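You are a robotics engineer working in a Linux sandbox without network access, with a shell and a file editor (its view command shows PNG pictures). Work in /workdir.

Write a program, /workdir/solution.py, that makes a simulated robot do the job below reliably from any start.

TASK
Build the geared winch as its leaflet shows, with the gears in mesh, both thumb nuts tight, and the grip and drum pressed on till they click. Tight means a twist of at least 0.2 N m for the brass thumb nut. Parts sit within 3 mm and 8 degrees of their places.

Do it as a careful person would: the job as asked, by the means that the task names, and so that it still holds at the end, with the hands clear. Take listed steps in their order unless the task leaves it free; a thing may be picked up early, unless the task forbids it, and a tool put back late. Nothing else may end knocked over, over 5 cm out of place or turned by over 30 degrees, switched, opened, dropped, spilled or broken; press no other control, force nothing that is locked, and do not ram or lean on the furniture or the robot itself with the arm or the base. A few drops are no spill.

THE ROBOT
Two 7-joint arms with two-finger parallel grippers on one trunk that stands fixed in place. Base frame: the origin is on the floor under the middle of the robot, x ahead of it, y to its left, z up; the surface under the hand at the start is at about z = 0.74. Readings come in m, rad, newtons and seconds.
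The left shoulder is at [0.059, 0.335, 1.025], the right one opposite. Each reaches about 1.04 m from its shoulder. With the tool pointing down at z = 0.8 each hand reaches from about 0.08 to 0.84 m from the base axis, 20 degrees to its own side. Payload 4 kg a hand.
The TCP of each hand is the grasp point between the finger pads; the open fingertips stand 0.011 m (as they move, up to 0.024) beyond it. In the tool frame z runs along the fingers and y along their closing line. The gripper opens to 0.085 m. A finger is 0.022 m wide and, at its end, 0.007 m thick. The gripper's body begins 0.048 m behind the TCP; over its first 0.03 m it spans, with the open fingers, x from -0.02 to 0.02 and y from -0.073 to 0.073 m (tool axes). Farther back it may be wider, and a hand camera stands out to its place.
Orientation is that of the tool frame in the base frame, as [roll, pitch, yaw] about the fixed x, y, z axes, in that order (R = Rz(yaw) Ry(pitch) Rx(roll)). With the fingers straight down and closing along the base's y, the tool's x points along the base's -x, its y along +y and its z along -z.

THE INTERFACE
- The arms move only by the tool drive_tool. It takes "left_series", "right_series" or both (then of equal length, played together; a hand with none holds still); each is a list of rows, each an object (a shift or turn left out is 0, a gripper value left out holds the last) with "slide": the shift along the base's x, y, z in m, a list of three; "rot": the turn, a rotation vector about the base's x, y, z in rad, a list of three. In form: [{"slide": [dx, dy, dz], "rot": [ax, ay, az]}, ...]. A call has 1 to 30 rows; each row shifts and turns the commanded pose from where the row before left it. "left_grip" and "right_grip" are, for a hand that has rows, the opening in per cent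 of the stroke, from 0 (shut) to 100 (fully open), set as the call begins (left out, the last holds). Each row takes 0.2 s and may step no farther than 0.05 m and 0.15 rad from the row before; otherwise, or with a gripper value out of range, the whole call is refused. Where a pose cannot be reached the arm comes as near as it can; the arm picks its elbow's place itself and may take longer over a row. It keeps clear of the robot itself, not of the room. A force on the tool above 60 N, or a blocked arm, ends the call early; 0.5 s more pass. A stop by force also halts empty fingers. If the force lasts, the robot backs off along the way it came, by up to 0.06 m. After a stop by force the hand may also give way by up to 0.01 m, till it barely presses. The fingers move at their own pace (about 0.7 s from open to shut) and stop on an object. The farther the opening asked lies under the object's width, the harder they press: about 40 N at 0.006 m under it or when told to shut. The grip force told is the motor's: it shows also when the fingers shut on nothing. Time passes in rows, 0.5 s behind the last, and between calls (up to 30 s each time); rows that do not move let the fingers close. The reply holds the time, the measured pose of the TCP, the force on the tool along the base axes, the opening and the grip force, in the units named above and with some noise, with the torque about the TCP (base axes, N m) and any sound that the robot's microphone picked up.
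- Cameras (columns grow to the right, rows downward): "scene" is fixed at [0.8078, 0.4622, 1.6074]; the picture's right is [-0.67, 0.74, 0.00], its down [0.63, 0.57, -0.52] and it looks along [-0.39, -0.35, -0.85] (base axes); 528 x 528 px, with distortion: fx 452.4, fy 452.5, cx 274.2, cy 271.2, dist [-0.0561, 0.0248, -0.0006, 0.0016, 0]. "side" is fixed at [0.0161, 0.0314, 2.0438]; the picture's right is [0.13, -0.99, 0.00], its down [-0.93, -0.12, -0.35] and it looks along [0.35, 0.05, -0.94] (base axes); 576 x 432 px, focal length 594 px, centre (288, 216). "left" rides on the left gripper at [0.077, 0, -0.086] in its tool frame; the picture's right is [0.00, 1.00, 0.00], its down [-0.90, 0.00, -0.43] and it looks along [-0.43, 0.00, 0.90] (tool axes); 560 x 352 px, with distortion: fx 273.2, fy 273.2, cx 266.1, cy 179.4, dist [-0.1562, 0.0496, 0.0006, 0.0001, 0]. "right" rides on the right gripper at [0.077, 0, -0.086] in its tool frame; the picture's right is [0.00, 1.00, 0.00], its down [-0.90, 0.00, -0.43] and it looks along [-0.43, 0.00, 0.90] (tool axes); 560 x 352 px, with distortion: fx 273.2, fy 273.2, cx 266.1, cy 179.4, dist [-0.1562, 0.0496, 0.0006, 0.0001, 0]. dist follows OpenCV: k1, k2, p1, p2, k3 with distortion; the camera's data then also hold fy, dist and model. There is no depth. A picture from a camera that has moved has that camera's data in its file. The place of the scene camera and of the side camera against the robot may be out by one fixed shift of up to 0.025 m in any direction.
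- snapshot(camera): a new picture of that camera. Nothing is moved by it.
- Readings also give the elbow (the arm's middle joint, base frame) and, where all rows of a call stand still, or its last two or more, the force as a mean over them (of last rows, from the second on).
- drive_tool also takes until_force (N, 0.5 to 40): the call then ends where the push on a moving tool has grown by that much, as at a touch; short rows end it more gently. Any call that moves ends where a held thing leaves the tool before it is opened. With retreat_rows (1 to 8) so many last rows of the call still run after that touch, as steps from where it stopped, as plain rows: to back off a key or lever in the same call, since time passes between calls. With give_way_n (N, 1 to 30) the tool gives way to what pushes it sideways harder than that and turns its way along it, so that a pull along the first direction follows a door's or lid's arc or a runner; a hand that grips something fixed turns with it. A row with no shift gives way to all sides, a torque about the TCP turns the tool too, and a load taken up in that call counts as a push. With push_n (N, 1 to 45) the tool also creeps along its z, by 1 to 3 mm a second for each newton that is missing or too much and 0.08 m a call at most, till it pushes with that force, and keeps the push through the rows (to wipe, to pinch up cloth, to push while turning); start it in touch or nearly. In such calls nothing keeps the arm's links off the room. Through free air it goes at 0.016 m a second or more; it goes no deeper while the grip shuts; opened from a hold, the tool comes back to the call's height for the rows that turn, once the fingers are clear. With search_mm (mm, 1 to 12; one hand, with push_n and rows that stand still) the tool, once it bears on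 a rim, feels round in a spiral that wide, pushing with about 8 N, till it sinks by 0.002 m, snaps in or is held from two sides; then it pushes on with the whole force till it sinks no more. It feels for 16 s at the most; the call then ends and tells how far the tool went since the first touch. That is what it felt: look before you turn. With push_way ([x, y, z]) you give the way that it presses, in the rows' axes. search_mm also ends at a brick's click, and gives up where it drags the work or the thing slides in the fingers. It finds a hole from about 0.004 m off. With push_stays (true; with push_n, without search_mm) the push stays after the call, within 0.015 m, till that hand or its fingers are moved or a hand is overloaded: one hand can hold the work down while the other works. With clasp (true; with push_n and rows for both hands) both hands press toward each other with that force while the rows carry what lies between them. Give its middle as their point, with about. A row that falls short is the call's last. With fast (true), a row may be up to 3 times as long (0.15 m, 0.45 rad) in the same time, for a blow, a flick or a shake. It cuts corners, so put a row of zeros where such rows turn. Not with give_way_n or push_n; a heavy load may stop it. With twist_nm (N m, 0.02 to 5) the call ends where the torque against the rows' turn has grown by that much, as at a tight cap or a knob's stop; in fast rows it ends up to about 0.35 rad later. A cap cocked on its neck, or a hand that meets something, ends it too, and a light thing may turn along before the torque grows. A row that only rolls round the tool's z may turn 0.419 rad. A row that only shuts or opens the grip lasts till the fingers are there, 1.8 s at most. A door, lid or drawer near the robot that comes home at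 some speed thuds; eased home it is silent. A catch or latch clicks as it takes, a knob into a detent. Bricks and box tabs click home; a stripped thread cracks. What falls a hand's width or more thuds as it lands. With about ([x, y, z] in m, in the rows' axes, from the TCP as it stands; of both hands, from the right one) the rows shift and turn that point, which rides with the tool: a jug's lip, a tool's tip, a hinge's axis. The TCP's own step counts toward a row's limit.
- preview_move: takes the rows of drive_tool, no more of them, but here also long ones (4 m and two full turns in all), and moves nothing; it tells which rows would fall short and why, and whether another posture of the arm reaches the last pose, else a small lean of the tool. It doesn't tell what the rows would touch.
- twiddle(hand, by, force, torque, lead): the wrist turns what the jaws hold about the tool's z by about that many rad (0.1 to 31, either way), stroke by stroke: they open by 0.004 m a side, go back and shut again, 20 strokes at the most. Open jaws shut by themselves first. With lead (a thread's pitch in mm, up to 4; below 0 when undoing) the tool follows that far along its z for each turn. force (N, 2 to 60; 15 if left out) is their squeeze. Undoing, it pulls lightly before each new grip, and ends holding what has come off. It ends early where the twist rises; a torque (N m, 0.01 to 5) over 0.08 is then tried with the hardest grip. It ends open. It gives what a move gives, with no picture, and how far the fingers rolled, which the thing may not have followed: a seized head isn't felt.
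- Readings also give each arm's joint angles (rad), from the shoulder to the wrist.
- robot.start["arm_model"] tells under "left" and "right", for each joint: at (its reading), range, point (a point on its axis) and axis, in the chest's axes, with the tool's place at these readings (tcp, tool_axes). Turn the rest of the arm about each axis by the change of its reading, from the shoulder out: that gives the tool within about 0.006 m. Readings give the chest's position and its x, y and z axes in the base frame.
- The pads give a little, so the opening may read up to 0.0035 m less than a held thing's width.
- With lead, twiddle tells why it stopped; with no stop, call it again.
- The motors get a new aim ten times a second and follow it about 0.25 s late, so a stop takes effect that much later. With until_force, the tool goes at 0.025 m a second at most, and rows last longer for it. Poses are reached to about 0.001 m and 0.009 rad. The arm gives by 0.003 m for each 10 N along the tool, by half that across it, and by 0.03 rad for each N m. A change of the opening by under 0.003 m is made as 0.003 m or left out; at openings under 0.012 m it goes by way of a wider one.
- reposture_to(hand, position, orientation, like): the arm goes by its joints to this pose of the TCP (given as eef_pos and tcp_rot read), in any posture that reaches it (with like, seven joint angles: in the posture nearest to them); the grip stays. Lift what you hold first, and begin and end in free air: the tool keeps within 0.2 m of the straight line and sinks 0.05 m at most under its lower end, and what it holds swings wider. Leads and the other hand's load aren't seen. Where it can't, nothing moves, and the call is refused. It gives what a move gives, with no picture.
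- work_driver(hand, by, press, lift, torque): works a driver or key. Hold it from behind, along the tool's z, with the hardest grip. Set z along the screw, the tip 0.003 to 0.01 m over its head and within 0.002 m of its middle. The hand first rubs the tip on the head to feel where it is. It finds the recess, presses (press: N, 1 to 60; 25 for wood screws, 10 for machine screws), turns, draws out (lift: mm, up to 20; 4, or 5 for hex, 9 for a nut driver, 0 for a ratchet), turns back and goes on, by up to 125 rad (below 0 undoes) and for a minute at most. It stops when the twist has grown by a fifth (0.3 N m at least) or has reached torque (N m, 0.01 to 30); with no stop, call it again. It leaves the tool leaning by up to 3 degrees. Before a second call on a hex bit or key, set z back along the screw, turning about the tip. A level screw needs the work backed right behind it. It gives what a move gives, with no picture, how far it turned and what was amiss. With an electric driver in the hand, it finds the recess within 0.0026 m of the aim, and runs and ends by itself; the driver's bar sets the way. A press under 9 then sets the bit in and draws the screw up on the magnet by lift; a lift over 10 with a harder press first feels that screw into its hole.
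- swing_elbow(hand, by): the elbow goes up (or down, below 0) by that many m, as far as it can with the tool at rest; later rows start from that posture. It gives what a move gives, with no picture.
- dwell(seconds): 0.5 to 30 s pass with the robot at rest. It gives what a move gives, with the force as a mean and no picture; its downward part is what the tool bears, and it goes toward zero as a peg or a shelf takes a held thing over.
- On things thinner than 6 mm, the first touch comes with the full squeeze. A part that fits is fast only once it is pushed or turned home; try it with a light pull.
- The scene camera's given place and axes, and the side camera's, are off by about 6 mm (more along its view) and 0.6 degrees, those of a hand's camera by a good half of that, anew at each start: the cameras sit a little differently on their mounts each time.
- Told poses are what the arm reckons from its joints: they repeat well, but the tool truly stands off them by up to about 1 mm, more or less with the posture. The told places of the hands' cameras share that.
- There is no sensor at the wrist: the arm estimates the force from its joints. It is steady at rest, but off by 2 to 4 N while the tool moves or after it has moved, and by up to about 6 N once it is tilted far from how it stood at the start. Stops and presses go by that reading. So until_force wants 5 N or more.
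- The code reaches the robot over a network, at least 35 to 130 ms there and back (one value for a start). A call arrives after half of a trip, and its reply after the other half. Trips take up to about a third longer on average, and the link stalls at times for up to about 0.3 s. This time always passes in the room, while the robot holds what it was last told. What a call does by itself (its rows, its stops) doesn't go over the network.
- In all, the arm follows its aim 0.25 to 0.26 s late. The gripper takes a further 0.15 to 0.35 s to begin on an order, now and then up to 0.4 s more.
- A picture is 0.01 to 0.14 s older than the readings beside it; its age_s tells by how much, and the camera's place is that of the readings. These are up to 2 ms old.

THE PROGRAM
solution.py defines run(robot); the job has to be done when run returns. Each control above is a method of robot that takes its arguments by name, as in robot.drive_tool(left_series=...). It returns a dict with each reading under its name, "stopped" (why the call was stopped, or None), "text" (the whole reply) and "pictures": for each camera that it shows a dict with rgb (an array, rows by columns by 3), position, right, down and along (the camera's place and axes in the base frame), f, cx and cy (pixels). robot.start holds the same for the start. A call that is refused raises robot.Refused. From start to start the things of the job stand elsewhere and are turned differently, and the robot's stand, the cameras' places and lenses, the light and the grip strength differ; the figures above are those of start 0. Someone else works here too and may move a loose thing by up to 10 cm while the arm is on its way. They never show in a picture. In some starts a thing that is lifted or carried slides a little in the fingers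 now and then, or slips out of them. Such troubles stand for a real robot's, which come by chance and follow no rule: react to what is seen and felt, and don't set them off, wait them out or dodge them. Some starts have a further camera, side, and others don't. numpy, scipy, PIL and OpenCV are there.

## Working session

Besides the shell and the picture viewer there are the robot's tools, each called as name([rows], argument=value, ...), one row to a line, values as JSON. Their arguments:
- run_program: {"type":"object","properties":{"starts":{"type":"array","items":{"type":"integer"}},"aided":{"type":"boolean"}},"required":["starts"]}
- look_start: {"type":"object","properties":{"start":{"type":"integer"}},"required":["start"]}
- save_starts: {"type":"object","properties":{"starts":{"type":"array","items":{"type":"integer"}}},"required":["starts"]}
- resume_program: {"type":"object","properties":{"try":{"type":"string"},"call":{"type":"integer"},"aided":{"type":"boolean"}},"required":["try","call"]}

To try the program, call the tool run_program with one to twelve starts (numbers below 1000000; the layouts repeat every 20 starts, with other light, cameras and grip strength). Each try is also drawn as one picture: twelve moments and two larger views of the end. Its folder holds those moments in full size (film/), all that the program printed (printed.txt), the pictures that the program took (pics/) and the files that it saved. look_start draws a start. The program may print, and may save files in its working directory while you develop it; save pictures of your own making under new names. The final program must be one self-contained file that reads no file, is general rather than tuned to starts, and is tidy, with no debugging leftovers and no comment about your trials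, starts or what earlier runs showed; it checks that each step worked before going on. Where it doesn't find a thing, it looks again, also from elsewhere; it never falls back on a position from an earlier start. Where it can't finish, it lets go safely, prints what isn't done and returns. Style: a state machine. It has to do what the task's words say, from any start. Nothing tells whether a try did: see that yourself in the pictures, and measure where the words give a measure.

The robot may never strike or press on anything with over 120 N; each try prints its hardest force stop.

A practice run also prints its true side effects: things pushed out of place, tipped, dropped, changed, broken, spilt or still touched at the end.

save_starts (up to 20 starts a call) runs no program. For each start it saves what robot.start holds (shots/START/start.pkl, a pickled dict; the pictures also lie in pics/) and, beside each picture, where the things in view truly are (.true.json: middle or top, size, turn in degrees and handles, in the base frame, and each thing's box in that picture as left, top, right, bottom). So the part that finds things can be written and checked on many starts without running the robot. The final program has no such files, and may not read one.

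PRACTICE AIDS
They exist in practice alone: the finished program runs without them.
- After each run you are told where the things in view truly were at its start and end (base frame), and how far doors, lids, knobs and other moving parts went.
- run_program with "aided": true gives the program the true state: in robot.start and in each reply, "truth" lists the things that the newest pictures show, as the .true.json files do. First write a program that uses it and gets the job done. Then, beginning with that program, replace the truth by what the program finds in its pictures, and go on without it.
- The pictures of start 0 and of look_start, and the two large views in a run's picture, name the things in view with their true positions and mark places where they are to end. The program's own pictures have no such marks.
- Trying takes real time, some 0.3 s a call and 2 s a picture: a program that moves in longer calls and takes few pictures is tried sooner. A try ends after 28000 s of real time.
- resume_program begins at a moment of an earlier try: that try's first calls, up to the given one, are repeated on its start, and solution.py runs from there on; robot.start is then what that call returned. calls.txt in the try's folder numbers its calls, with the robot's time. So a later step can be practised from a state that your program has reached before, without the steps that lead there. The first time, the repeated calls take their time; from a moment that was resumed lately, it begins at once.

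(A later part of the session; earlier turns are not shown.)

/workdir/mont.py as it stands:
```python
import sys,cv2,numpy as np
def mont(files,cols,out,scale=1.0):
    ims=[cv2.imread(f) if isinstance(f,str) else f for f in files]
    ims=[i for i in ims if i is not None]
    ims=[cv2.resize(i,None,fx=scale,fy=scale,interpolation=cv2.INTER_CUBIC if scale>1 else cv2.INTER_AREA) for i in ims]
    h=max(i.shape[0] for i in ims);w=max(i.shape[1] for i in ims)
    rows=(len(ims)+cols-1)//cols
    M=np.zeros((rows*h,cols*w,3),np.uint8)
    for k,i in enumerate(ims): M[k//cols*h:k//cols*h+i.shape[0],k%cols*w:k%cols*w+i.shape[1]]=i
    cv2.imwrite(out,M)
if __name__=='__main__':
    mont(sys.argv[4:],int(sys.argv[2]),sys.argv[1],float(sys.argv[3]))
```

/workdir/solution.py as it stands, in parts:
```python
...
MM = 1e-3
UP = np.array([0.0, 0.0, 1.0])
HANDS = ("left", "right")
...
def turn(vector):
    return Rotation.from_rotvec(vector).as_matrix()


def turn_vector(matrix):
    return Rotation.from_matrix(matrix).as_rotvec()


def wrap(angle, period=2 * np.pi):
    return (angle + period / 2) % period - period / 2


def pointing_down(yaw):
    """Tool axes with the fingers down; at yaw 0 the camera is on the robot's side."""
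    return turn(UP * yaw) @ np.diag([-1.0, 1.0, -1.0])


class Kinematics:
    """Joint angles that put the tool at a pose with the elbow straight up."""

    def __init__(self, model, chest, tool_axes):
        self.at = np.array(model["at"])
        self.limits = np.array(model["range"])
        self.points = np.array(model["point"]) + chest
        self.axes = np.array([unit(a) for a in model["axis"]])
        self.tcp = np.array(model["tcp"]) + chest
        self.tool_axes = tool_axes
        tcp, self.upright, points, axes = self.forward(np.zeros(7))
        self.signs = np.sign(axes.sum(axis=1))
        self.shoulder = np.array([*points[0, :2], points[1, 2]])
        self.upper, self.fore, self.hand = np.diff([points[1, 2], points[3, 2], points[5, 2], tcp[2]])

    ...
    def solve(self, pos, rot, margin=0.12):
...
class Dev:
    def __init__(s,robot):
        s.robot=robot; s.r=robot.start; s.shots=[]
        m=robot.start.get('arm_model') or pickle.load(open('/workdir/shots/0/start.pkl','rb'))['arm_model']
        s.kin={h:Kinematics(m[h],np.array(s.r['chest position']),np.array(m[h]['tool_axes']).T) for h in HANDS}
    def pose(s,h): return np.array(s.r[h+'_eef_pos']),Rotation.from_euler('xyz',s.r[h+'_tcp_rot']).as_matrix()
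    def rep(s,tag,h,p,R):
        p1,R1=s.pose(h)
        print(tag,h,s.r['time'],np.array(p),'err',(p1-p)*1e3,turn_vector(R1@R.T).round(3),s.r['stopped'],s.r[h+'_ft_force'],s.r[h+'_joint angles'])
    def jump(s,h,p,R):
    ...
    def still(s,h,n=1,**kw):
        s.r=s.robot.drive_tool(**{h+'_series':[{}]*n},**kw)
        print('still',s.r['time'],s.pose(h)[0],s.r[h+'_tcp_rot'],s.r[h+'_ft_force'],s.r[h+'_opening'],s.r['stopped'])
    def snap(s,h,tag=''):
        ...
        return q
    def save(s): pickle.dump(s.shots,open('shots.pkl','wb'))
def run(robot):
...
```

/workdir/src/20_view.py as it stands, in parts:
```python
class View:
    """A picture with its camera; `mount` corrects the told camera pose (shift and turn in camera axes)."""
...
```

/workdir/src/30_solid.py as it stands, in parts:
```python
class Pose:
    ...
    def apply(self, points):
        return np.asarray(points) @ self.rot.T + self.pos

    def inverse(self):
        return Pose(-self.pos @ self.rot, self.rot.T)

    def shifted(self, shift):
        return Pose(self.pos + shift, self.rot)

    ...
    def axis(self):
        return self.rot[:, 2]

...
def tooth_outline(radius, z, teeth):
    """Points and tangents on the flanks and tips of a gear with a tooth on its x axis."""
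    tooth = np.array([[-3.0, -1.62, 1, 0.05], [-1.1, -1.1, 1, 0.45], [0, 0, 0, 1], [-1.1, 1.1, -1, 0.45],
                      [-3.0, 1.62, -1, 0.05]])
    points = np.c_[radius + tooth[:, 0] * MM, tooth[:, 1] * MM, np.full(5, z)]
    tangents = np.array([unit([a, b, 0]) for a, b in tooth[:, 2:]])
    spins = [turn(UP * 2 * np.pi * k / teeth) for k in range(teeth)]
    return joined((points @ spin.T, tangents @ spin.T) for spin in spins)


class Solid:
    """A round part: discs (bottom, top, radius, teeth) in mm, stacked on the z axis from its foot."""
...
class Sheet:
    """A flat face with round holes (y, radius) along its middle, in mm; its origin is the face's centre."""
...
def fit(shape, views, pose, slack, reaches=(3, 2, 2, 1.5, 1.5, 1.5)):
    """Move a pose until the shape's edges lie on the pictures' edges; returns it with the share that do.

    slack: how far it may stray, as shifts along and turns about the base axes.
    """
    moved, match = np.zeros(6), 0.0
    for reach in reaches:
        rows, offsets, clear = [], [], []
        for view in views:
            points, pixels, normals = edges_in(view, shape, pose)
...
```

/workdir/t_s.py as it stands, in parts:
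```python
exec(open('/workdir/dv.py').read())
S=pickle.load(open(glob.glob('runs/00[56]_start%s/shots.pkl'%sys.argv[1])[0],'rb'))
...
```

View /workdir/v/a.png

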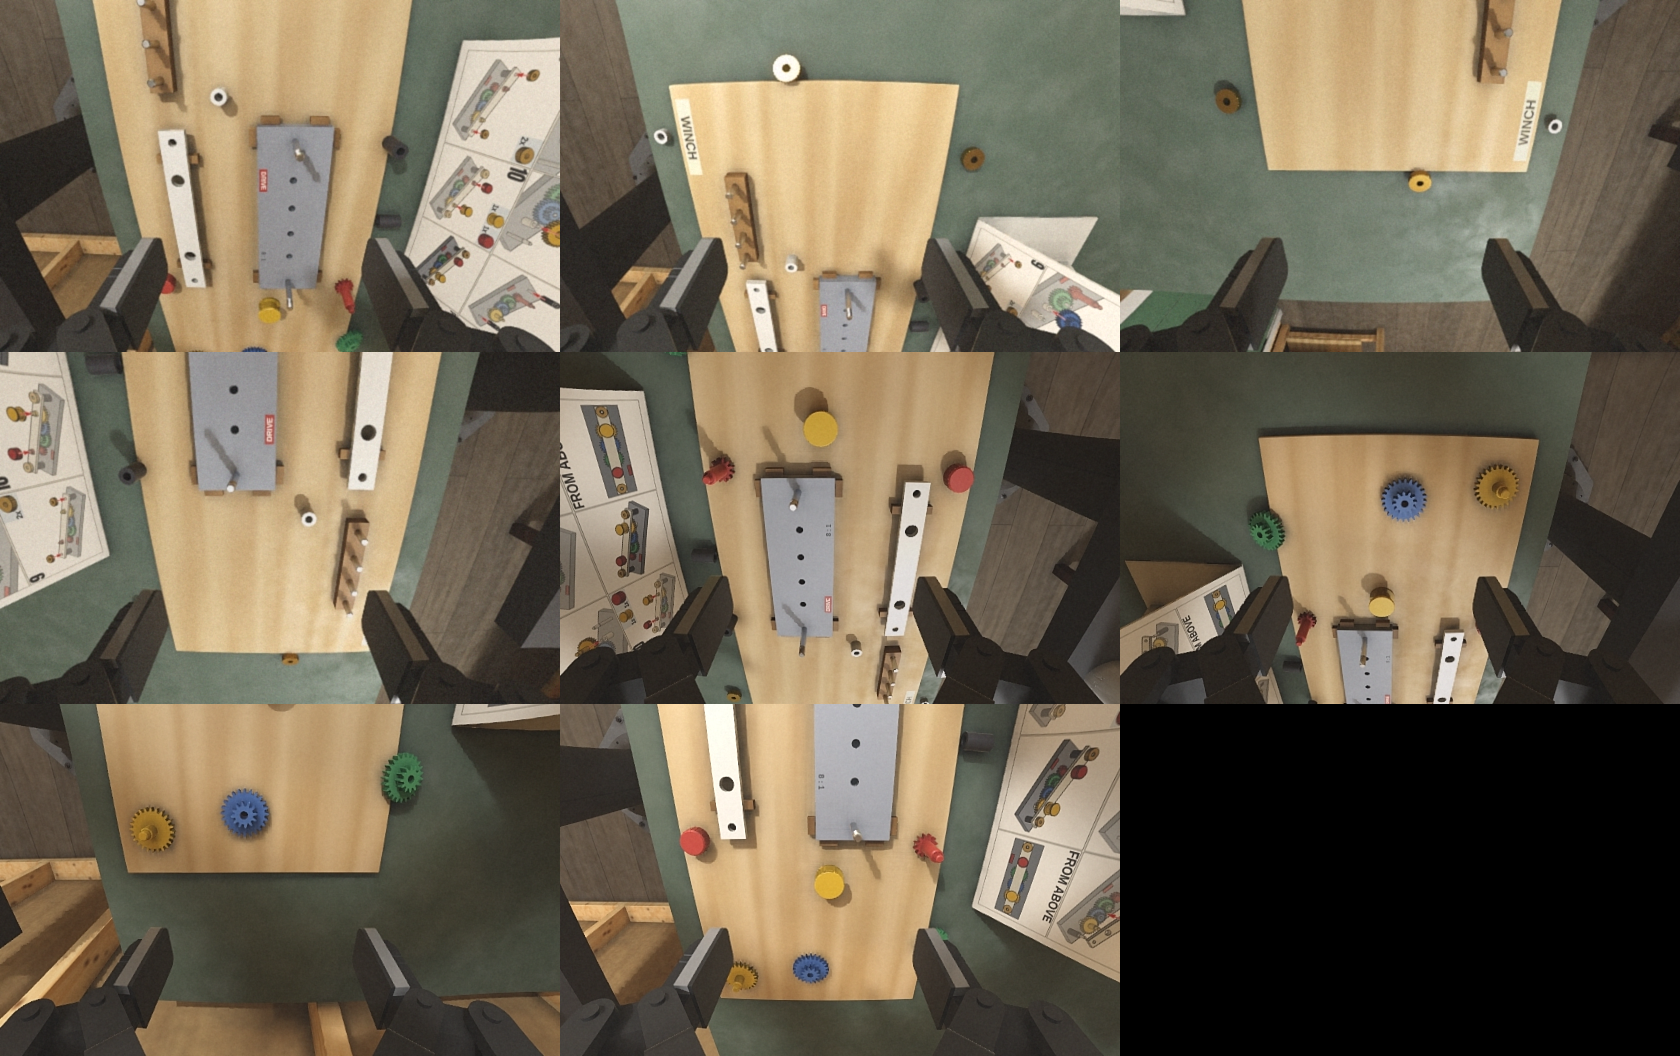

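```bash
cd /workdir && python - <<'E'
import re
s=open('src/30_solid.py').read()
s=s.replace('''"""Points and tangents on the flanks and tips of a gear with a tooth on its x axis."""''','''"""Points and tangents on the flanks and tips of a gear; a pinion has a tooth on its x axis, a wheel a gap."""''')
s=s.replace("spins = [turn(UP * 2 * np.pi * k / teeth) for k in range(teeth)]","spins = [turn(UP * 2 * np.pi * (k + 0.5 * (teeth > 12)) / teeth) for k in range(teeth)]")
open('src/30_solid.py','w').write(s)
E
cat > exp_lib.py <<'E'

import pickle,time,builtins,os
_log=open('log.txt','w')
def print(*a,**k): builtins.print(*a,**k,file=_log,flush=True)
np.set_printoptions(precision=2,suppress=True,linewidth=200)
def ori(yaw,pitch=0): return turn([0,0,np.radians(yaw)])@turn([0,np.radians(pitch),0])@pointing_down(0)
class X:
    def __init__(s,robot,mounts):
        s.robot=robot; s.r=robot.start; s.shots=[]; s.mounts=mounts; s.n=0
        m=robot.start.get('arm_model') or pickle.load(open('/workdir/shots/0/start.pkl','rb'))['arm_model']
        s.kin={h:Kinematics(m[h],np.array([0.0002,-0.0001,1.025]),np.array(m[h]['tool_axes']).T) for h in HANDS}
    def pose(s,h): return Pose(s.r[h+'_eef_pos'],Rotation.from_euler('xyz',s.r[h+'_tcp_rot']).as_matrix())
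    def rep(s,tag,h,g=None,text=False):
        p=s.pose(h); s.n+=1
        e='' if g is None else 'err %s %s'%((p.pos-g.pos)*1e3,(turn_vector(p.rot@g.rot.T)*1e3).round(0))
        print(s.n,tag,h[0],s.r['time'],p.pos*1e3,e,'F',s.r[h+'_ft_force'],'T',s.r[h+'_wrist_torque'],'w',s.r[h+'_opening'],s.r[h+'_finger_force'],s.r['stopped'])
        if text: print('    ',[l for l in s.r['text'].split('\n') if not l.startswith(('left_','right_','chest','time'))])
    def jump(s,h,p,R):
        p=np.array(p,float); q=s.kin[h].solve(p,R)
        if q is None: print('NO IK',h,p); return False
        s.r=s.robot.reposture_to(hand=h,position=p.tolist(),orientation=Rotation.from_matrix(R).as_euler('xyz').tolist(),like=q.tolist())
        s.rep('jump',h,Pose(p,R)); return True
    def drive(s,h,rows,tag='drive',g=None,grip=None,text=False,**kw):
        if grip is not None: kw[h+'_grip']=float(np.clip(grip/85*100,0,100))
        s.r=s.robot.drive_tool(**{h+'_series':rows},**kw); s.rep(tag,h,g,text)
    def go(s,h,p,R=None,step=0.04,rest=1,**kw):
        c=s.pose(h); R=c.rot if R is None else R; d=np.array(p)-c.pos; w=turn_vector(R@c.rot.T)
        n=int(max(1,np.ceil(np.linalg.norm(d)/step),np.ceil(np.linalg.norm(w)/0.14)))
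        s.drive(h,[{'slide':(d/n).tolist(),'rot':(w/n).tolist()}]*n+[{}]*rest,'go',Pose(p,R),**kw)
    def grip(s,h,w): s.drive(h,[{}],'grip',grip=w)
    def snap(s,h,tag=''):
        q=s.robot.snapshot(camera=h); s.n+=1; s.truth=q.get('truth')
        s.shots.append(dict(tag=tag,hand=h,pic=q['pictures'][h],pos=s.r[h+'_eef_pos'],rot=s.r[h+'_tcp_rot'],truth=q.get('truth'),opening=s.r[h+'_opening']))
        pickle.dump(s.shots,open('shots.pkl','wb'))
        return View(q['pictures'][h],s.mounts[h],s.pose(h).apply([0.077,0,-0.086]))
    def near(s,name,p):
        T=[t for t in s.truth or [] if name in t['name']]
        return min(T,key=lambda t:np.linalg.norm(np.array(t['centre'][:2])-p[:2])) if T else None
_M=pickle.load(open('/workdir/mount4.pkl','rb')); MOUNTS={h:_M[h,'tcp'] for h in HANDS}
E
cat > exp1.py <<'E'
def run(robot):
    x=X(robot,MOUNTS); h='left'
    P=Pose([0.545,0.115,PLATE_Z])
    x.jump('right',[0.45,-0.3,1.0],ori(180))
    vs=[]
    for y in (180,90):
        x.jump(h,P.pos+[0,0.02,0.09],ori(y)); x.drive(h,[{}]); vs.append(x.snap(h,'plate'))
    P,m=fit(Sheet(0,0,[(y,4.1) for y in AXLE_Y],False),vs,P,[3*MM,3*MM,1e-5,1e-5,1e-5,0.01]); print('plate',P.pos*1e3,P.heading*1e3,m)
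    # small steps
    g=x.pose(h)
    for d in ([0.2,0,0],[0.2,0,0],[0.2,0,0],[0,0.2,0],[0,0.2,0],[0,0.2,0],[-0.6,-0.6,0]):
        g=g.shifted(np.array(d)*MM); x.drive(h,[{'slide':(np.array(d)*MM).tolist()},{}],'small',g)
    for w in ([5,0,0],[5,0,0],[0,5,0],[0,5,0],[-10,-10,0]):
        g=Pose(g.pos,turn(np.array(w)*MM)@g.rot); x.drive(h,[{'rot':(np.array(w)*MM).tolist()},{}],'smallrot',g)
    R=ori(90)
    for i in range(4):
        a=(P@RACK_ON_PLATE[i]).pos
        x.jump(h,a+[0,0,0.09],R); x.drive(h,[{}],grip=30); x.snap(h,'rack')
        x.go(h,a+[0,0,0.046],R,step=0.02); x.go(h,a+[0,0,0.046],R)
        x.grip(h,0); x.snap(h,'gripped')
        x.go(h,a+[0,0,0.1],R,step=0.01,text=True); x.snap(h,'held')
        t=P.apply(PLATE.holes[i])
        x.go(h,t+[0,0,0.086],R)
        x.go(h,t+[0,0,0.050],R,step=0.02); x.go(h,t+[0,0,0.050],R); x.snap(h,'over'); print(x.near('axle',t))
        if i%2==0: x.go(h,t+[0,0,0.030],R,step=0.002,rest=0,until_force=8,text=True)
        else: x.drive(h,[{}]*3,'search',push_n=12,search_mm=4,text=True)
        x.drive(h,[{}]*3); x.snap(h,'in'); print(x.near('axle',t))
        x.grip(h,24); x.go(h,t+[0,0,0.1],R,step=0.02); x.snap(h,'after'); print(x.near('axle',t))
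E
mk(){ cat src/[0-4]*.py exp_lib.py $1 > solution.py; }; mk exp1.py; python -c "import solution"; rm -f log.txt
```

```text
(no output)
```

run_program(starts=[0], aided=true)

```text
start 0: the program ran to its end; ended at 145 s after 95 calls; force stops 0; side effects: none; picture: runs/007_start0/film.png
truly, at the start (base frame, m): steel axle middle [0.41, 0.381, 0.768], turned -90.0 degrees; steel axle middle [0.41, 0.347, 0.768], turned -90.0 degrees; steel axle middle [0.41, 0.313, 0.768], turned -90.0 degrees; steel axle middle [0.41, 0.279, 0.768], turned -90.0 degrees; short spacer middle [0.439, 0.475, 0.753], turned 92.0 degrees; tall spacer middle [0.529, 0.305, 0.758], turned -94.0 degrees; red drive pinion middle [0.635, 0.001, 0.774], turned 75.0 degrees; green double gear middle [0.571, -0.133, 0.757], turned 103.0 degrees; blue double gear middle [0.428, -0.079, 0.757], turned -61.0 degrees; yellow output gear middle [0.501, -0.24, 0.765], turned -114.0 degrees; bridge pillar middle [0.724, 0.387, 0.754], turned 171.0 degrees; bridge pillar middle [0.648, 0.068, 0.763], turned 56.0 degrees; winch bridge middle [0.415, 0.115, 0.761], turned -90.0 degrees; brass thumb nut middle [0.372, 0.175, 0.755], turned 160.0 degrees; brass thumb nut middle [0.593, 0.287, 0.755], turned -178.0 degrees; red drive grip middle [0.409, -0.21, 0.757], turned 78.0 degrees
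truly, at the end (base frame, m): steel axle middle [0.545, 0.061, 0.771], turned -89.0 degrees; steel axle middle [0.545, 0.097, 0.771], turned -90.0 degrees; steel axle middle [0.545, 0.134, 0.771], turned -87.0 degrees; steel axle middle [0.545, 0.17, 0.771], turned -89.0 degrees; short spacer middle [0.439, 0.475, 0.753], turned 92.0 degrees; tall spacer middle [0.529, 0.305, 0.758], turned -94.0 degrees; red drive pinion middle [0.635, 0.001, 0.774], turned 75.0 degrees; green double gear middle [0.571, -0.133, 0.757], turned 103.0 degrees; blue double gear middle [0.428, -0.079, 0.757], turned -61.0 degrees; yellow output gear middle [0.501, -0.24, 0.765], turned -114.0 degrees; bridge pillar middle [0.724, 0.387, 0.754], turned 171.0 degrees; bridge pillar middle [0.648, 0.068, 0.763], turned 56.0 degrees; winch bridge middle [0.415, 0.115, 0.761], turned -90.0 degrees; brass thumb nut middle [0.372, 0.175, 0.755], turned 160.0 degrees; brass thumb nut middle [0.593, 0.287, 0.755], turned -178.0 degrees; red drive grip middle [0.409, -0.21, 0.757], turned 78.0 degrees
```

```bash
cd /workdir && head -50 runs/007_start0/log.txt | cut -c1-330; cat > sh.py <<'E'
exec(open('/workdir/dv.py').read())
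S=pickle.load(open(glob.glob('runs/%s*/shots.pkl'%sys.argv[1])[0],'rb'))
a,b=int(sys.argv[2]),int(sys.argv[3]); ims=[]
for i,q in list(enumerate(S))[a:b]:
    im=q['pic']['rgb'][...,::-1]
    im=cv2.resize(np.ascontiguousarray(im[130:352,156:376]),None,fx=1.6,fy=1.6,interpolation=cv2.INTER_CUBIC) if len(sys.argv)<5 else im.copy()
    cv2.putText(im,'%d %s'%(i,q['tag']),(4,14),0,0.5,(255,0,255),1); ims.append(im)
mont(ims,5 if len(sys.argv)<5 else 3,'v/a.png')
E
python sh.py 007 2 12
```

```text
1 jump r 8.1 [ 450.1 -300.3  999.7] err [ 0.1 -0.3 -0.3] [2. 2. 2.] F [1.3, -0.3, 0.9] T [0.14, 0.21, -0.01] w 0.0851 0.0 None
2 jump l 18.0 [544.9 135.1 852.7] err [-0.1  0.1 -0.3] [-4.  0.  0.] F [0.5, 0.2, -1.9] T [-0.03, 0.14, -0.05] w 0.0851 0.0 None
3 drive l 18.8 [545.  135.2 853. ]  F [0.4, 0.3, -2.0] T [-0.05, 0.12, -0.05] w 0.0851 0.1 None
5 jump l 24.2 [545.4 135.2 853. ] err [0.4 0.2 0. ] [-2.  1. -2.] F [0.9, -0.7, -1.0] T [0.05, 0.3, -0.09] w 0.0851 0.1 None
6 drive l 25.0 [545.3 135.1 852.9]  F [1.0, -0.7, -1.0] T [0.03, 0.31, -0.08] w 0.0851 0.0 None
plate [544.29 114.75 763.  ] -2.765592892440569 0.7090080718487946
8 small l 26.2 [545.3 135.1 853. ] err [-0.2  0.   0.1] [0. 0. 0.] F [0.9, -0.7, -1.1] T [0.05, 0.29, -0.08] w 0.0851 0.1 None
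9 small l 27.2 [545.3 135.1 853. ] err [-0.4  0.   0.1] [0. 0. 0.] F [0.9, -0.8, -1.2] T [0.03, 0.28, -0.09] w 0.0851 0.2 None
10 small l 28.2 [545.3 135.1 853. ] err [-0.6  0.   0.1] [0. 0. 0.] F [1.0, -0.7, -1.0] T [0.03, 0.29, -0.08] w 0.0851 0.1 None
11 small l 29.2 [545.3 135.1 853. ] err [-0.6 -0.2  0.1] [0. 0. 0.] F [0.9, -0.6, -1.0] T [0.0, 0.29, -0.09] w 0.0851 0.1 None
12 small l 30.2 [545.3 135.1 853. ] err [-0.6 -0.4  0.1] [0. 0. 0.] F [1.0, -0.7, -1.1] T [0.04, 0.3, -0.08] w 0.0851 0.1 None
13 small l 31.2 [545.3 135.1 853. ] err [-0.6 -0.6  0.1] [0. 0. 0.] F [0.9, -0.8, -1.1] T [0.05, 0.28, -0.07] w 0.0851 0.1 None
14 small l 32.2 [545.4 135.1 853. ] err [ 0.1 -0.   0.1] [0. 0. 0.] F [0.8, -0.6, -1.2] T [0.02, 0.26, -0.08] w 0.0851 0.1 None
15 smallrot l 33.2 [545.3 135.1 853. ] err [ 0.  -0.   0.1] [-5. -0.  0.] F [1.0, -0.8, -1.0] T [0.06, 0.3, -0.09] w 0.0851 0.0 None
16 smallrot l 34.2 [545.4 135.  853. ] err [ 0.1 -0.1  0.1] [ 3. -1. -0.] F [2.7, -0.3, -1.7] T [0.08, 0.46, -0.05] w 0.0851 0.0 None
17 smallrot l 35.2 [545.4 135.  853. ] err [ 0.1 -0.1  0.1] [ 3. -6. -0.] F [2.6, -0.3, -1.7] T [0.08, 0.47, -0.06] w 0.0851 0.1 None
18 smallrot l 36.2 [545.6 135.  853.1] err [ 0.3 -0.1  0.2] [2. 2. 0.] F [1.6, 0.6, -1.7] T [-0.05, 0.24, 0.0] w 0.0851 0.0 None
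19 smallrot l 37.2 [545.2 135.1 852.9] err [-0.1 -0.   0. ] [-0. -0.  1.] F [3.5, 1.2, -2.7] T [-0.16, 0.63, -0.13] w 0.0851 0.0 None
20 jump l 39.5 [409.2 279.6 839.7] err [-0.55  0.48  0.7 ] [-3. -2. -1.] F [1.1, 1.2, -2.0] T [-0.12, 0.13, -0.09] w 0.0851 0.2 None
21 drive l 41.5 [410.  279.3 839. ]  F [1.0, 1.6, -2.5] T [-0.24, 0.12, -0.04] w 0.03 0.1 None
23 go l 43.0 [409.6 278.5 794.8] err [-0.15 -0.62 -0.2 ] [-2.  0. -1.] F [2.9, -2.1, -2.6] T [0.31, 0.53, 0.09] w 0.03 0.1 None
24 go l 44.0 [409.9 279.8 795.1] err [0.15 0.68 0.1 ] [-2.  0. -1.] F [1.9, -1.2, -1.6] T [0.16, 0.3, 0.13] w 0.03 0.1 None
25 grip l 45.4 [409.7 279.3 795. ]  F [2.5, -0.2, -2.4] T [-0.06, 0.54, 0.02] w 0.008 40.1 None
27 go l 47.5 [409.5 279.  849.8] err [-0.25 -0.12  0.8 ] [ 0.  4. -0.] F [2.3, 0.8, -2.8] T [0.02, 0.33, -0.06] w 0.008 39.8 None
     ["left joints allow a turn about the tool's z of: [2.793, -5.76]"]
29 go l 49.5 [544.4 169.6 848. ] err [-0.04 -0.05 -1.  ] [-3. -2.  2.] F [1.1, 1.2, -1.2] T [-0.21, 0.4, 0.0] w 0.008 40.3 None
30 go l 50.7 [544.2 169.7 813.2] err [-0.24  0.05  0.2 ] [ 4. -6.  2.] F [1.4, 0.9, -0.8] T [-0.16, 0.34, 0.08] w 0.008 39.6 None
31 go l 51.7 [544.4 169.7 813.4] err [-0.04  0.05  0.4 ] [-3.  0.  2.] F [1.1, 0.4, -0.6] T [-0.19, 0.31, 0.01] w 0.008 40.7 None
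{'name': 'steel axle', 'centre': [0.545, 0.169, 0.786], 'size': [0.008, 0.008, 0.038], 'yaw': -90.0, 'tilt': 1, 'foot_top_z': [0.767, 0.805]}
33 go l 53.9 [544.1 170.6 807.4] err [-0.34  0.95 14.4 ] [-1.  2.  2.] F [1.3, 1.5, -0.7] T [-0.11, 0.17, 0.15] w 0.008 39.5 stopped in row 6 (left hand): the force on the tool changed by as much as was asked; the commanded pose now lies on the row's line, as far along as the tool got
     ["left joints allow a turn about the tool's z of: [2.618, -5.236]", "stopped in row 6 (left hand): the force on the tool changed by as much as was asked; the commanded pose now lies on the row's line, as far along as the tool got"]
34 drive l 55.1 [544.4 170.2 807.9]  F [1.3, 1.1, -0.4] T [-0.13, 0.2, 0.13] w 0.008 39.8 None
{'name': 'steel axle', 'centre': [0.545, 0.17, 0.781], 'size': [0.008, 0.008, 0.038], 'yaw': -90.0, 'tilt': 1, 'foot_top_z': [0.762, 0.8]}
36 grip l 56.5 [544.4 170.3 807.9]  F [1.4, 1.2, -0.5] T [-0.14, 0.18, 0.13] w 0.0243 0.0 None
37 go l 57.9 [544.7 169.  863.3] err [ 0.26 -0.65  0.3 ] [ 1.  4. -7.] F [2.8, 0.8, -2.0] T [-0.01, 0.46, -0.05] w 0.0243 0.0 None
{'name': 'steel axle', 'centre': [0.545, 0.17, 0.771], 'size': [0.008, 0.008, 0.038], 'yaw': -89.0, 'tilt': 0, 'foot_top_z': [0.752, 0.79]}
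39 jump l 60.2 [410.  313.2 839.3] err [0.16 0.08 0.3 ] [-2. -2. -0.] F [1.7, 0.2, -3.1] T [0.0, 0.24, -0.01] w 0.0243 0.0 None
40 drive l 61.4 [409.6 313.2 838.9]  F [2.3, 0.2, -3.3] T [-0.02, 0.29, 0.06] w 0.0304 0.0 None
42 go l 63.0 [409.8 313.1 795.5] err [-0.04 -0.02  0.5 ] [-0. -0. -0.] F [1.6, 1.8, -0.9] T [-0.16, 0.37, -0.09] w 0.0304 0.1 None
43 go l 64.0 [409.8 313.4 794.3] err [-0.04  0.28 -0.7 ] [-0. -0. -0.] F [2.0, 1.3, 0.1] T [-0.03, 0.44, 0.0] w 0.0304 0.1 None
44 grip l 65.3 [409.8 313.4 794.3]  F [2.0, 1.3, 0.3] T [-0.01, 0.44, -0.01] w 0.008 39.2 None
46 go l 67.5 [410.  313.2 849.6] err [0.16 0.08 0.6 ] [-0. -0. -0.] F [2.0, 1.0, -1.9] T [-0.16, 0.38, -0.09] w 0.008 39.3 None
     ["left joints allow a turn about the tool's z of: [2.793, -5.76]"]
48 go l 69.6 [544.5 132.5 848.6] err [ 0.16 -0.55 -0.4 ] [-0. -0. -0.] F [0.6, 0.3, -1.2] T [0.0, 0.21, -0.08] w 0.008 39.6 None
49 go l 70.8 [544.6 133.5 813.2] err [0.26 0.45 0.2 ] [-0. -0. -0.] F [0.8, 2.1, -1.5] T [-0.22, 0.19, -0.09] w 0.008 39.9 None
50 go l 71.8 [543.8 133.1 813.1] err [-0.54  0.05  0.1 ] [-0. -0. -0.] F [1.2, 1.9, -1.3] T [-0.17, 0.27, -0.05] w 0.008 40.0 None
{'name': 'steel axle', 'centre': [0.545, 0.133, 0.787], 'size': [0.008, 0.008, 0.038], 'yaw': -90.0, 'tilt': 0, 'foot_top_z': [0.768, 0.806]}
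52 search l 90.1 [544.5 132.2 796.7]  F [3.9, 5.6, 4.1] T [-0.09, 0.28, -0.13] w 0.008 39.8 None
     ["left joints allow a turn about the tool's z of: [2.618, -5.061]", 'the left tool went since the first touch: [0.0001, -0.0009, -0.0003]']
53 drive l 91.3 [544.5 132.2 796.7]  F [3.8, 5.6, 4.1] T [-0.09, 0.27, -0.14] w 0.008 39.6 None
```

View /workdir/v/a.png

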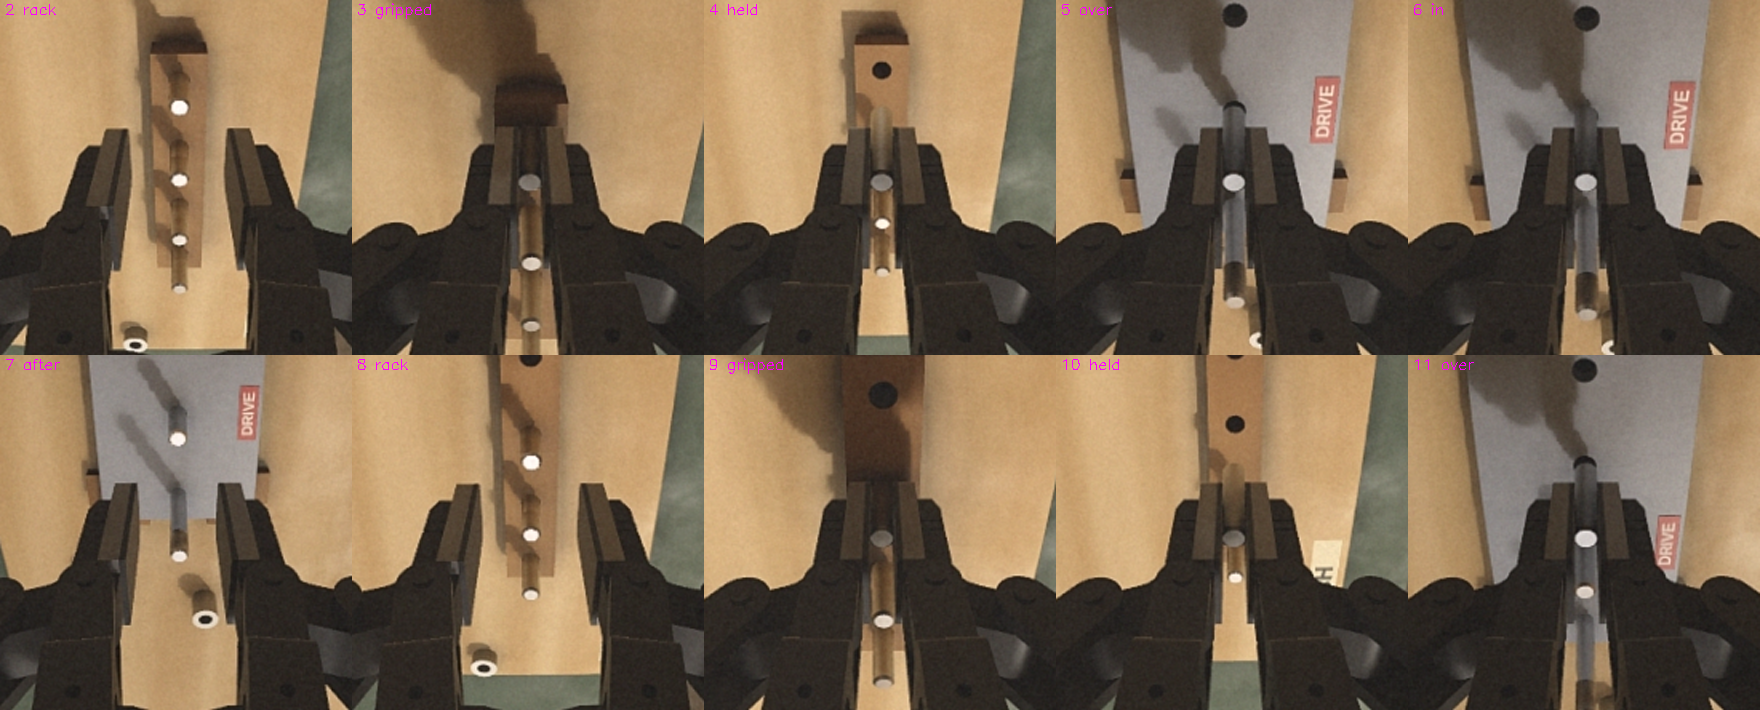

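```bash
cd /workdir
python - <<'E'
s=open('exp_lib.py').read()
s=s.replace("s.mounts=mounts; s.n=0","s.mounts=mounts; s.n=0; s.aim={h:s.pose(h) for h in HANDS}; s.truth=robot.start.get('truth')")
s=s.replace("s.rep('jump',h,Pose(p,R)); return True","s.aim[h]=Pose(p,R); s.n+=1; return True")
s=s.replace("s.r=s.robot.drive_tool(**{h+'_series':rows},**kw); s.rep(tag,h,g,text)","""s.r=s.robot.drive_tool(**{h+'_series':rows},**kw)
        if text or s.r['stopped'] or tag not in('go','drive'): s.rep(tag,h,g,text)
        else: s.n+=1
        if s.r['stopped'] or 'push_n' in kw or 'give_way_n' in kw: s.aim[h]=s.pose(h)
        elif g is not None: s.aim[h]=g""")
s=s.replace("c=s.pose(h); R=c.rot","c=s.aim[h]; R=c.rot")
s=s.replace("s.r[h+'_finger_force'],s.r['stopped'])","s.r[h+'_finger_force'],(s.r['stopped'] or '')[:90])")
s=s.replace("if text: print('    ',[l for l in s.r['text'].split('\\n') if not l.startswith(('left_','right_','chest','time'))])","""L=[l for l in s.r['text'].split('\\n') if not l.startswith(('left_','right_','chest','time','stopped','left joints','right joints'))]
        if L: print('    ',L)""")
s+='''
G2=Solid([(0,8,25.7,24),(8,17,13.9,12)],4.3)
SH={'short':Solid([(0,9,7.75,0)],4.3),'tall':Solid([(0,18,7.75,0)],4.3),'pinion':Solid([(0,8,13.9,12),(8,40,7,0),(40,50,5,0)]),'green':G2,'blue':G2,
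'yellow':Solid([(0,8,25.7,24),(8,22,7,0),(22,32,5,0)]),'pillar':Solid([(0,29,8.75,0)],4.3),'nut':Solid([(0,13,12.75,0)],4.2),'grip':Solid([(0,16,14.8,0)]),'drum':Solid([(0,3,17,0),(3,19,11.5,0),(19,22,17,0)])}
def locate(x,h,name,p,yaws):
    sh=SH[name]; vs=[]; p=np.array(p)
    for y in yaws:
        x.jump(h,p+UP*(0.085+sh.height/2),ori(y)); x.drive(h,[{}]); vs.append(x.snap(h,'look '+name))
    inits=[(ph,0,0) for ph in np.arange(0,30,3)] if sh.teeth else [(0,a,b) for a in(-3,0,3) for b in (-3,0,3)]
    q,m=max((fit(sh,vs,Pose(p+[a*MM,b*MM,0],turn(UP*np.radians(ph))),[.005,.005,.0003,.001,.001,.2],(4,4,3,3,2,2,1.5,1.5)) for ph,a,b in inits),key=lambda r:r[1])
    print('locate',name,q.pos*1e3,np.degrees(q.heading),m); return q
def pick(x,h,name,q,tip,yaw,w):
    R=ori(yaw); g=q.pos+UP*(tip+24)*MM
    x.jump(h,g+UP*0.06,R); x.drive(h,[{}],grip=w+16); x.go(h,g,R,step=0.015); x.grip(h,0); held=x.pose(h).inverse()@q
    x.go(h,g+UP*0.09,R,step=0.015); v=x.snap(h,'held '+name)
    f,m=fit(SH[name],[v],x.pose(h)@held,[2*MM,2*MM,0.2*MM,0.002,0.002,0.1]); e=x.pose(h)@held
    print('inhand',(f.pos-e.pos)*1e3,np.degrees(turn_vector(f.rot@e.rot.T)),m,x.near(name,g)); return held
def put(x,h,name,held,t,entry,w):
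    g=t@held.inverse()
    x.jump(h,g.pos+UP*(entry+30)*MM,g.rot); x.go(h,g.pos+UP*(entry+3)*MM,g.rot,step=0.01,text=True); x.snap(h,'over '+name)
    x.go(h,g.pos-UP*1*MM,g.rot,step=0.004,rest=0,until_force=8,text=True); x.drive(h,[{}]*2,'rest',g=None)
    left=(x.pose(h).pos-g.pos)[2]
    if left>1.5*MM:
        x.drive(h,[{}]*2,'search',push_n=10,search_mm=3); print('left',(x.pose(h).pos-g.pos)*1e3)
    x.snap(h,'in '+name); x.grip(h,w+14); x.go(h,g.pos+UP*0.08,step=0.02); x.snap(h,'after '+name); print(x.near(name,t.pos))
'''
open('exp_lib.py','w').write(s)
E
cat > exp2.py <<'E'
def run(robot):
    x=X(robot,MOUNTS); h='left'
    P=Pose([0.54429,0.11475,PLATE_Z],turn(UP*-0.002)); H=P.apply(PLATE.holes)
    for name,p,i in (('short',[0.439,0.475,BOARD_Z],2),('tall',[0.529,0.305,BOARD_Z],3)):
        q=locate(x,h,name,p,(180,90)); held=pick(x,h,name,q,1.5,90,15.5); put(x,h,name,held,Pose(H[i],q.rot),27,15.5)
    x.jump(h,[0.45,0.45,0.95],ori(180)); h='right'
    vs=[]
    for y in (180,270):
        x.jump(h,P.pos+[0,-0.02,0.11],ori(y)); x.drive(h,[{}]); vs.append(x.snap(h,'plate'))
    top=Sheet(0,0,[(y,3.5) for y in AXLE_Y],False)
    Q,m=fit(top,vs,P.shifted(UP*27*MM),[3*MM,3*MM,1e-5,1e-5,1e-5,0.01]); print('axle tops',Q.pos*1e3,Q.heading*1e3,m)
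    Q,m=fit(Sheet(80,232),vs,P,[3*MM,3*MM,1e-5,1e-5,1e-5,0.01]); print('plate',Q.pos*1e3,Q.heading*1e3,m)
    H=Q.apply(PLATE.holes)
    for name,p,i,z,tip,w in (('pinion',[0.635,0.001],0,0,20,14),('green',[0.571,-0.133],1,0,9.5,27),('blue',[0.428,-0.079],2,9,9.5,27),('yellow',[0.501,-0.24],3,18,10,14)):
        q=locate(x,h,name,[*p,BOARD_Z],(180,270))
        hd=np.degrees(q.heading); yaw=270+wrap(hd+15,30) if w>20 else 270+wrap(hd,30)
        held=pick(x,h,name,q,tip,yaw,w); put(x,h,name,held,Pose(H[i]+UP*z*MM,turn(UP*np.radians(hd-wrap(hd,30)))),27-z,w)
    x.jump(h,[0.45,-0.25,0.95],ori(180)); h='left'
    for p,y in (([0.724,0.387,TABLE_Z],-100),([0.648,0.068,BOARD_Z],100)):
        q=locate(x,h,'pillar',p,(270,90)); held=pick(x,h,'pillar',q,10,90,17.5); put(x,h,'pillar',held,Pose(P.apply([0,y*MM,0]),q.rot),47,17.5)
E
cat > mk.sh <<'E'
#!/bin/bash
cd /workdir; cat src/[0-4]*.py exp_lib.py $1 > solution.py; cd /tmp && python -c "exec(open('/workdir/solution.py').read())"
E
chmod +x mk.sh; ./mk.sh exp2.py
```

```text
(no output)
```

resume_program(try="007_start0", call=95, aided=true)

```text
start 0: the program ran to its end; ended at 433 s after 177 calls; force stops 0; side effects: none; picture: runs/008_start0/film.png
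truly, at the start (base frame, m): steel axle middle [0.41, 0.381, 0.768], turned -90.0 degrees; steel axle middle [0.41, 0.347, 0.768], turned -90.0 degrees; steel axle middle [0.41, 0.313, 0.768], turned -90.0 degrees; steel axle middle [0.41, 0.279, 0.768], turned -90.0 degrees; short spacer middle [0.439, 0.475, 0.753], turned 92.0 degrees; tall spacer middle [0.529, 0.305, 0.758], turned -94.0 degrees; red drive pinion middle [0.635, 0.001, 0.774], turned 75.0 degrees; green double gear middle [0.571, -0.133, 0.757], turned 103.0 degrees; blue double gear middle [0.428, -0.079, 0.757], turned -61.0 degrees; yellow output gear middle [0.501, -0.24, 0.765], turned -114.0 degrees; bridge pillar middle [0.724, 0.387, 0.754], turned 171.0 degrees; bridge pillar middle [0.648, 0.068, 0.763], turned 56.0 degrees; winch bridge middle [0.415, 0.115, 0.761], turned -90.0 degrees; brass thumb nut middle [0.372, 0.175, 0.755], turned 160.0 degrees; brass thumb nut middle [0.593, 0.287, 0.755], turned -178.0 degrees; red drive grip middle [0.409, -0.21, 0.757], turned 78.0 degrees
truly, at the end (base frame, m): steel axle middle [0.545, 0.097, 0.771], turned -90.0 degrees; steel axle middle [0.545, 0.134, 0.771], turned -87.0 degrees; short spacer middle [0.545, 0.097, 0.767], turned 91.0 degrees; tall spacer middle [0.529, 0.376, 0.758], turned -93.0 degrees; red drive pinion middle [0.545, 0.17, 0.788], turned 59.0 degrees; green double gear middle [0.545, 0.134, 0.771], turned 90.0 degrees; blue double gear middle [0.545, 0.097, 0.78], turned -60.0 degrees; yellow output gear middle [0.545, 0.059, 0.795], turned -121.0 degrees; bridge pillar middle [0.545, 0.015, 0.777], turned 170.0 degrees; bridge pillar middle [0.545, 0.215, 0.777], turned 56.0 degrees; winch bridge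 middle [0.415, 0.115, 0.761], turned -90.0 degrees; brass thumb nut middle [0.372, 0.175, 0.755], turned 160.0 degrees; brass thumb nut middle [0.593, 0.287, 0.755], turned -178.0 degrees; red drive grip middle [0.409, -0.21, 0.757], turned 78.0 degrees; yellow winding drum middle [0.352, -0.104, 0.76], turned 38.0 degrees; winch base middle [0.545, 0.115, 0.78], turned -90.0 degrees
```

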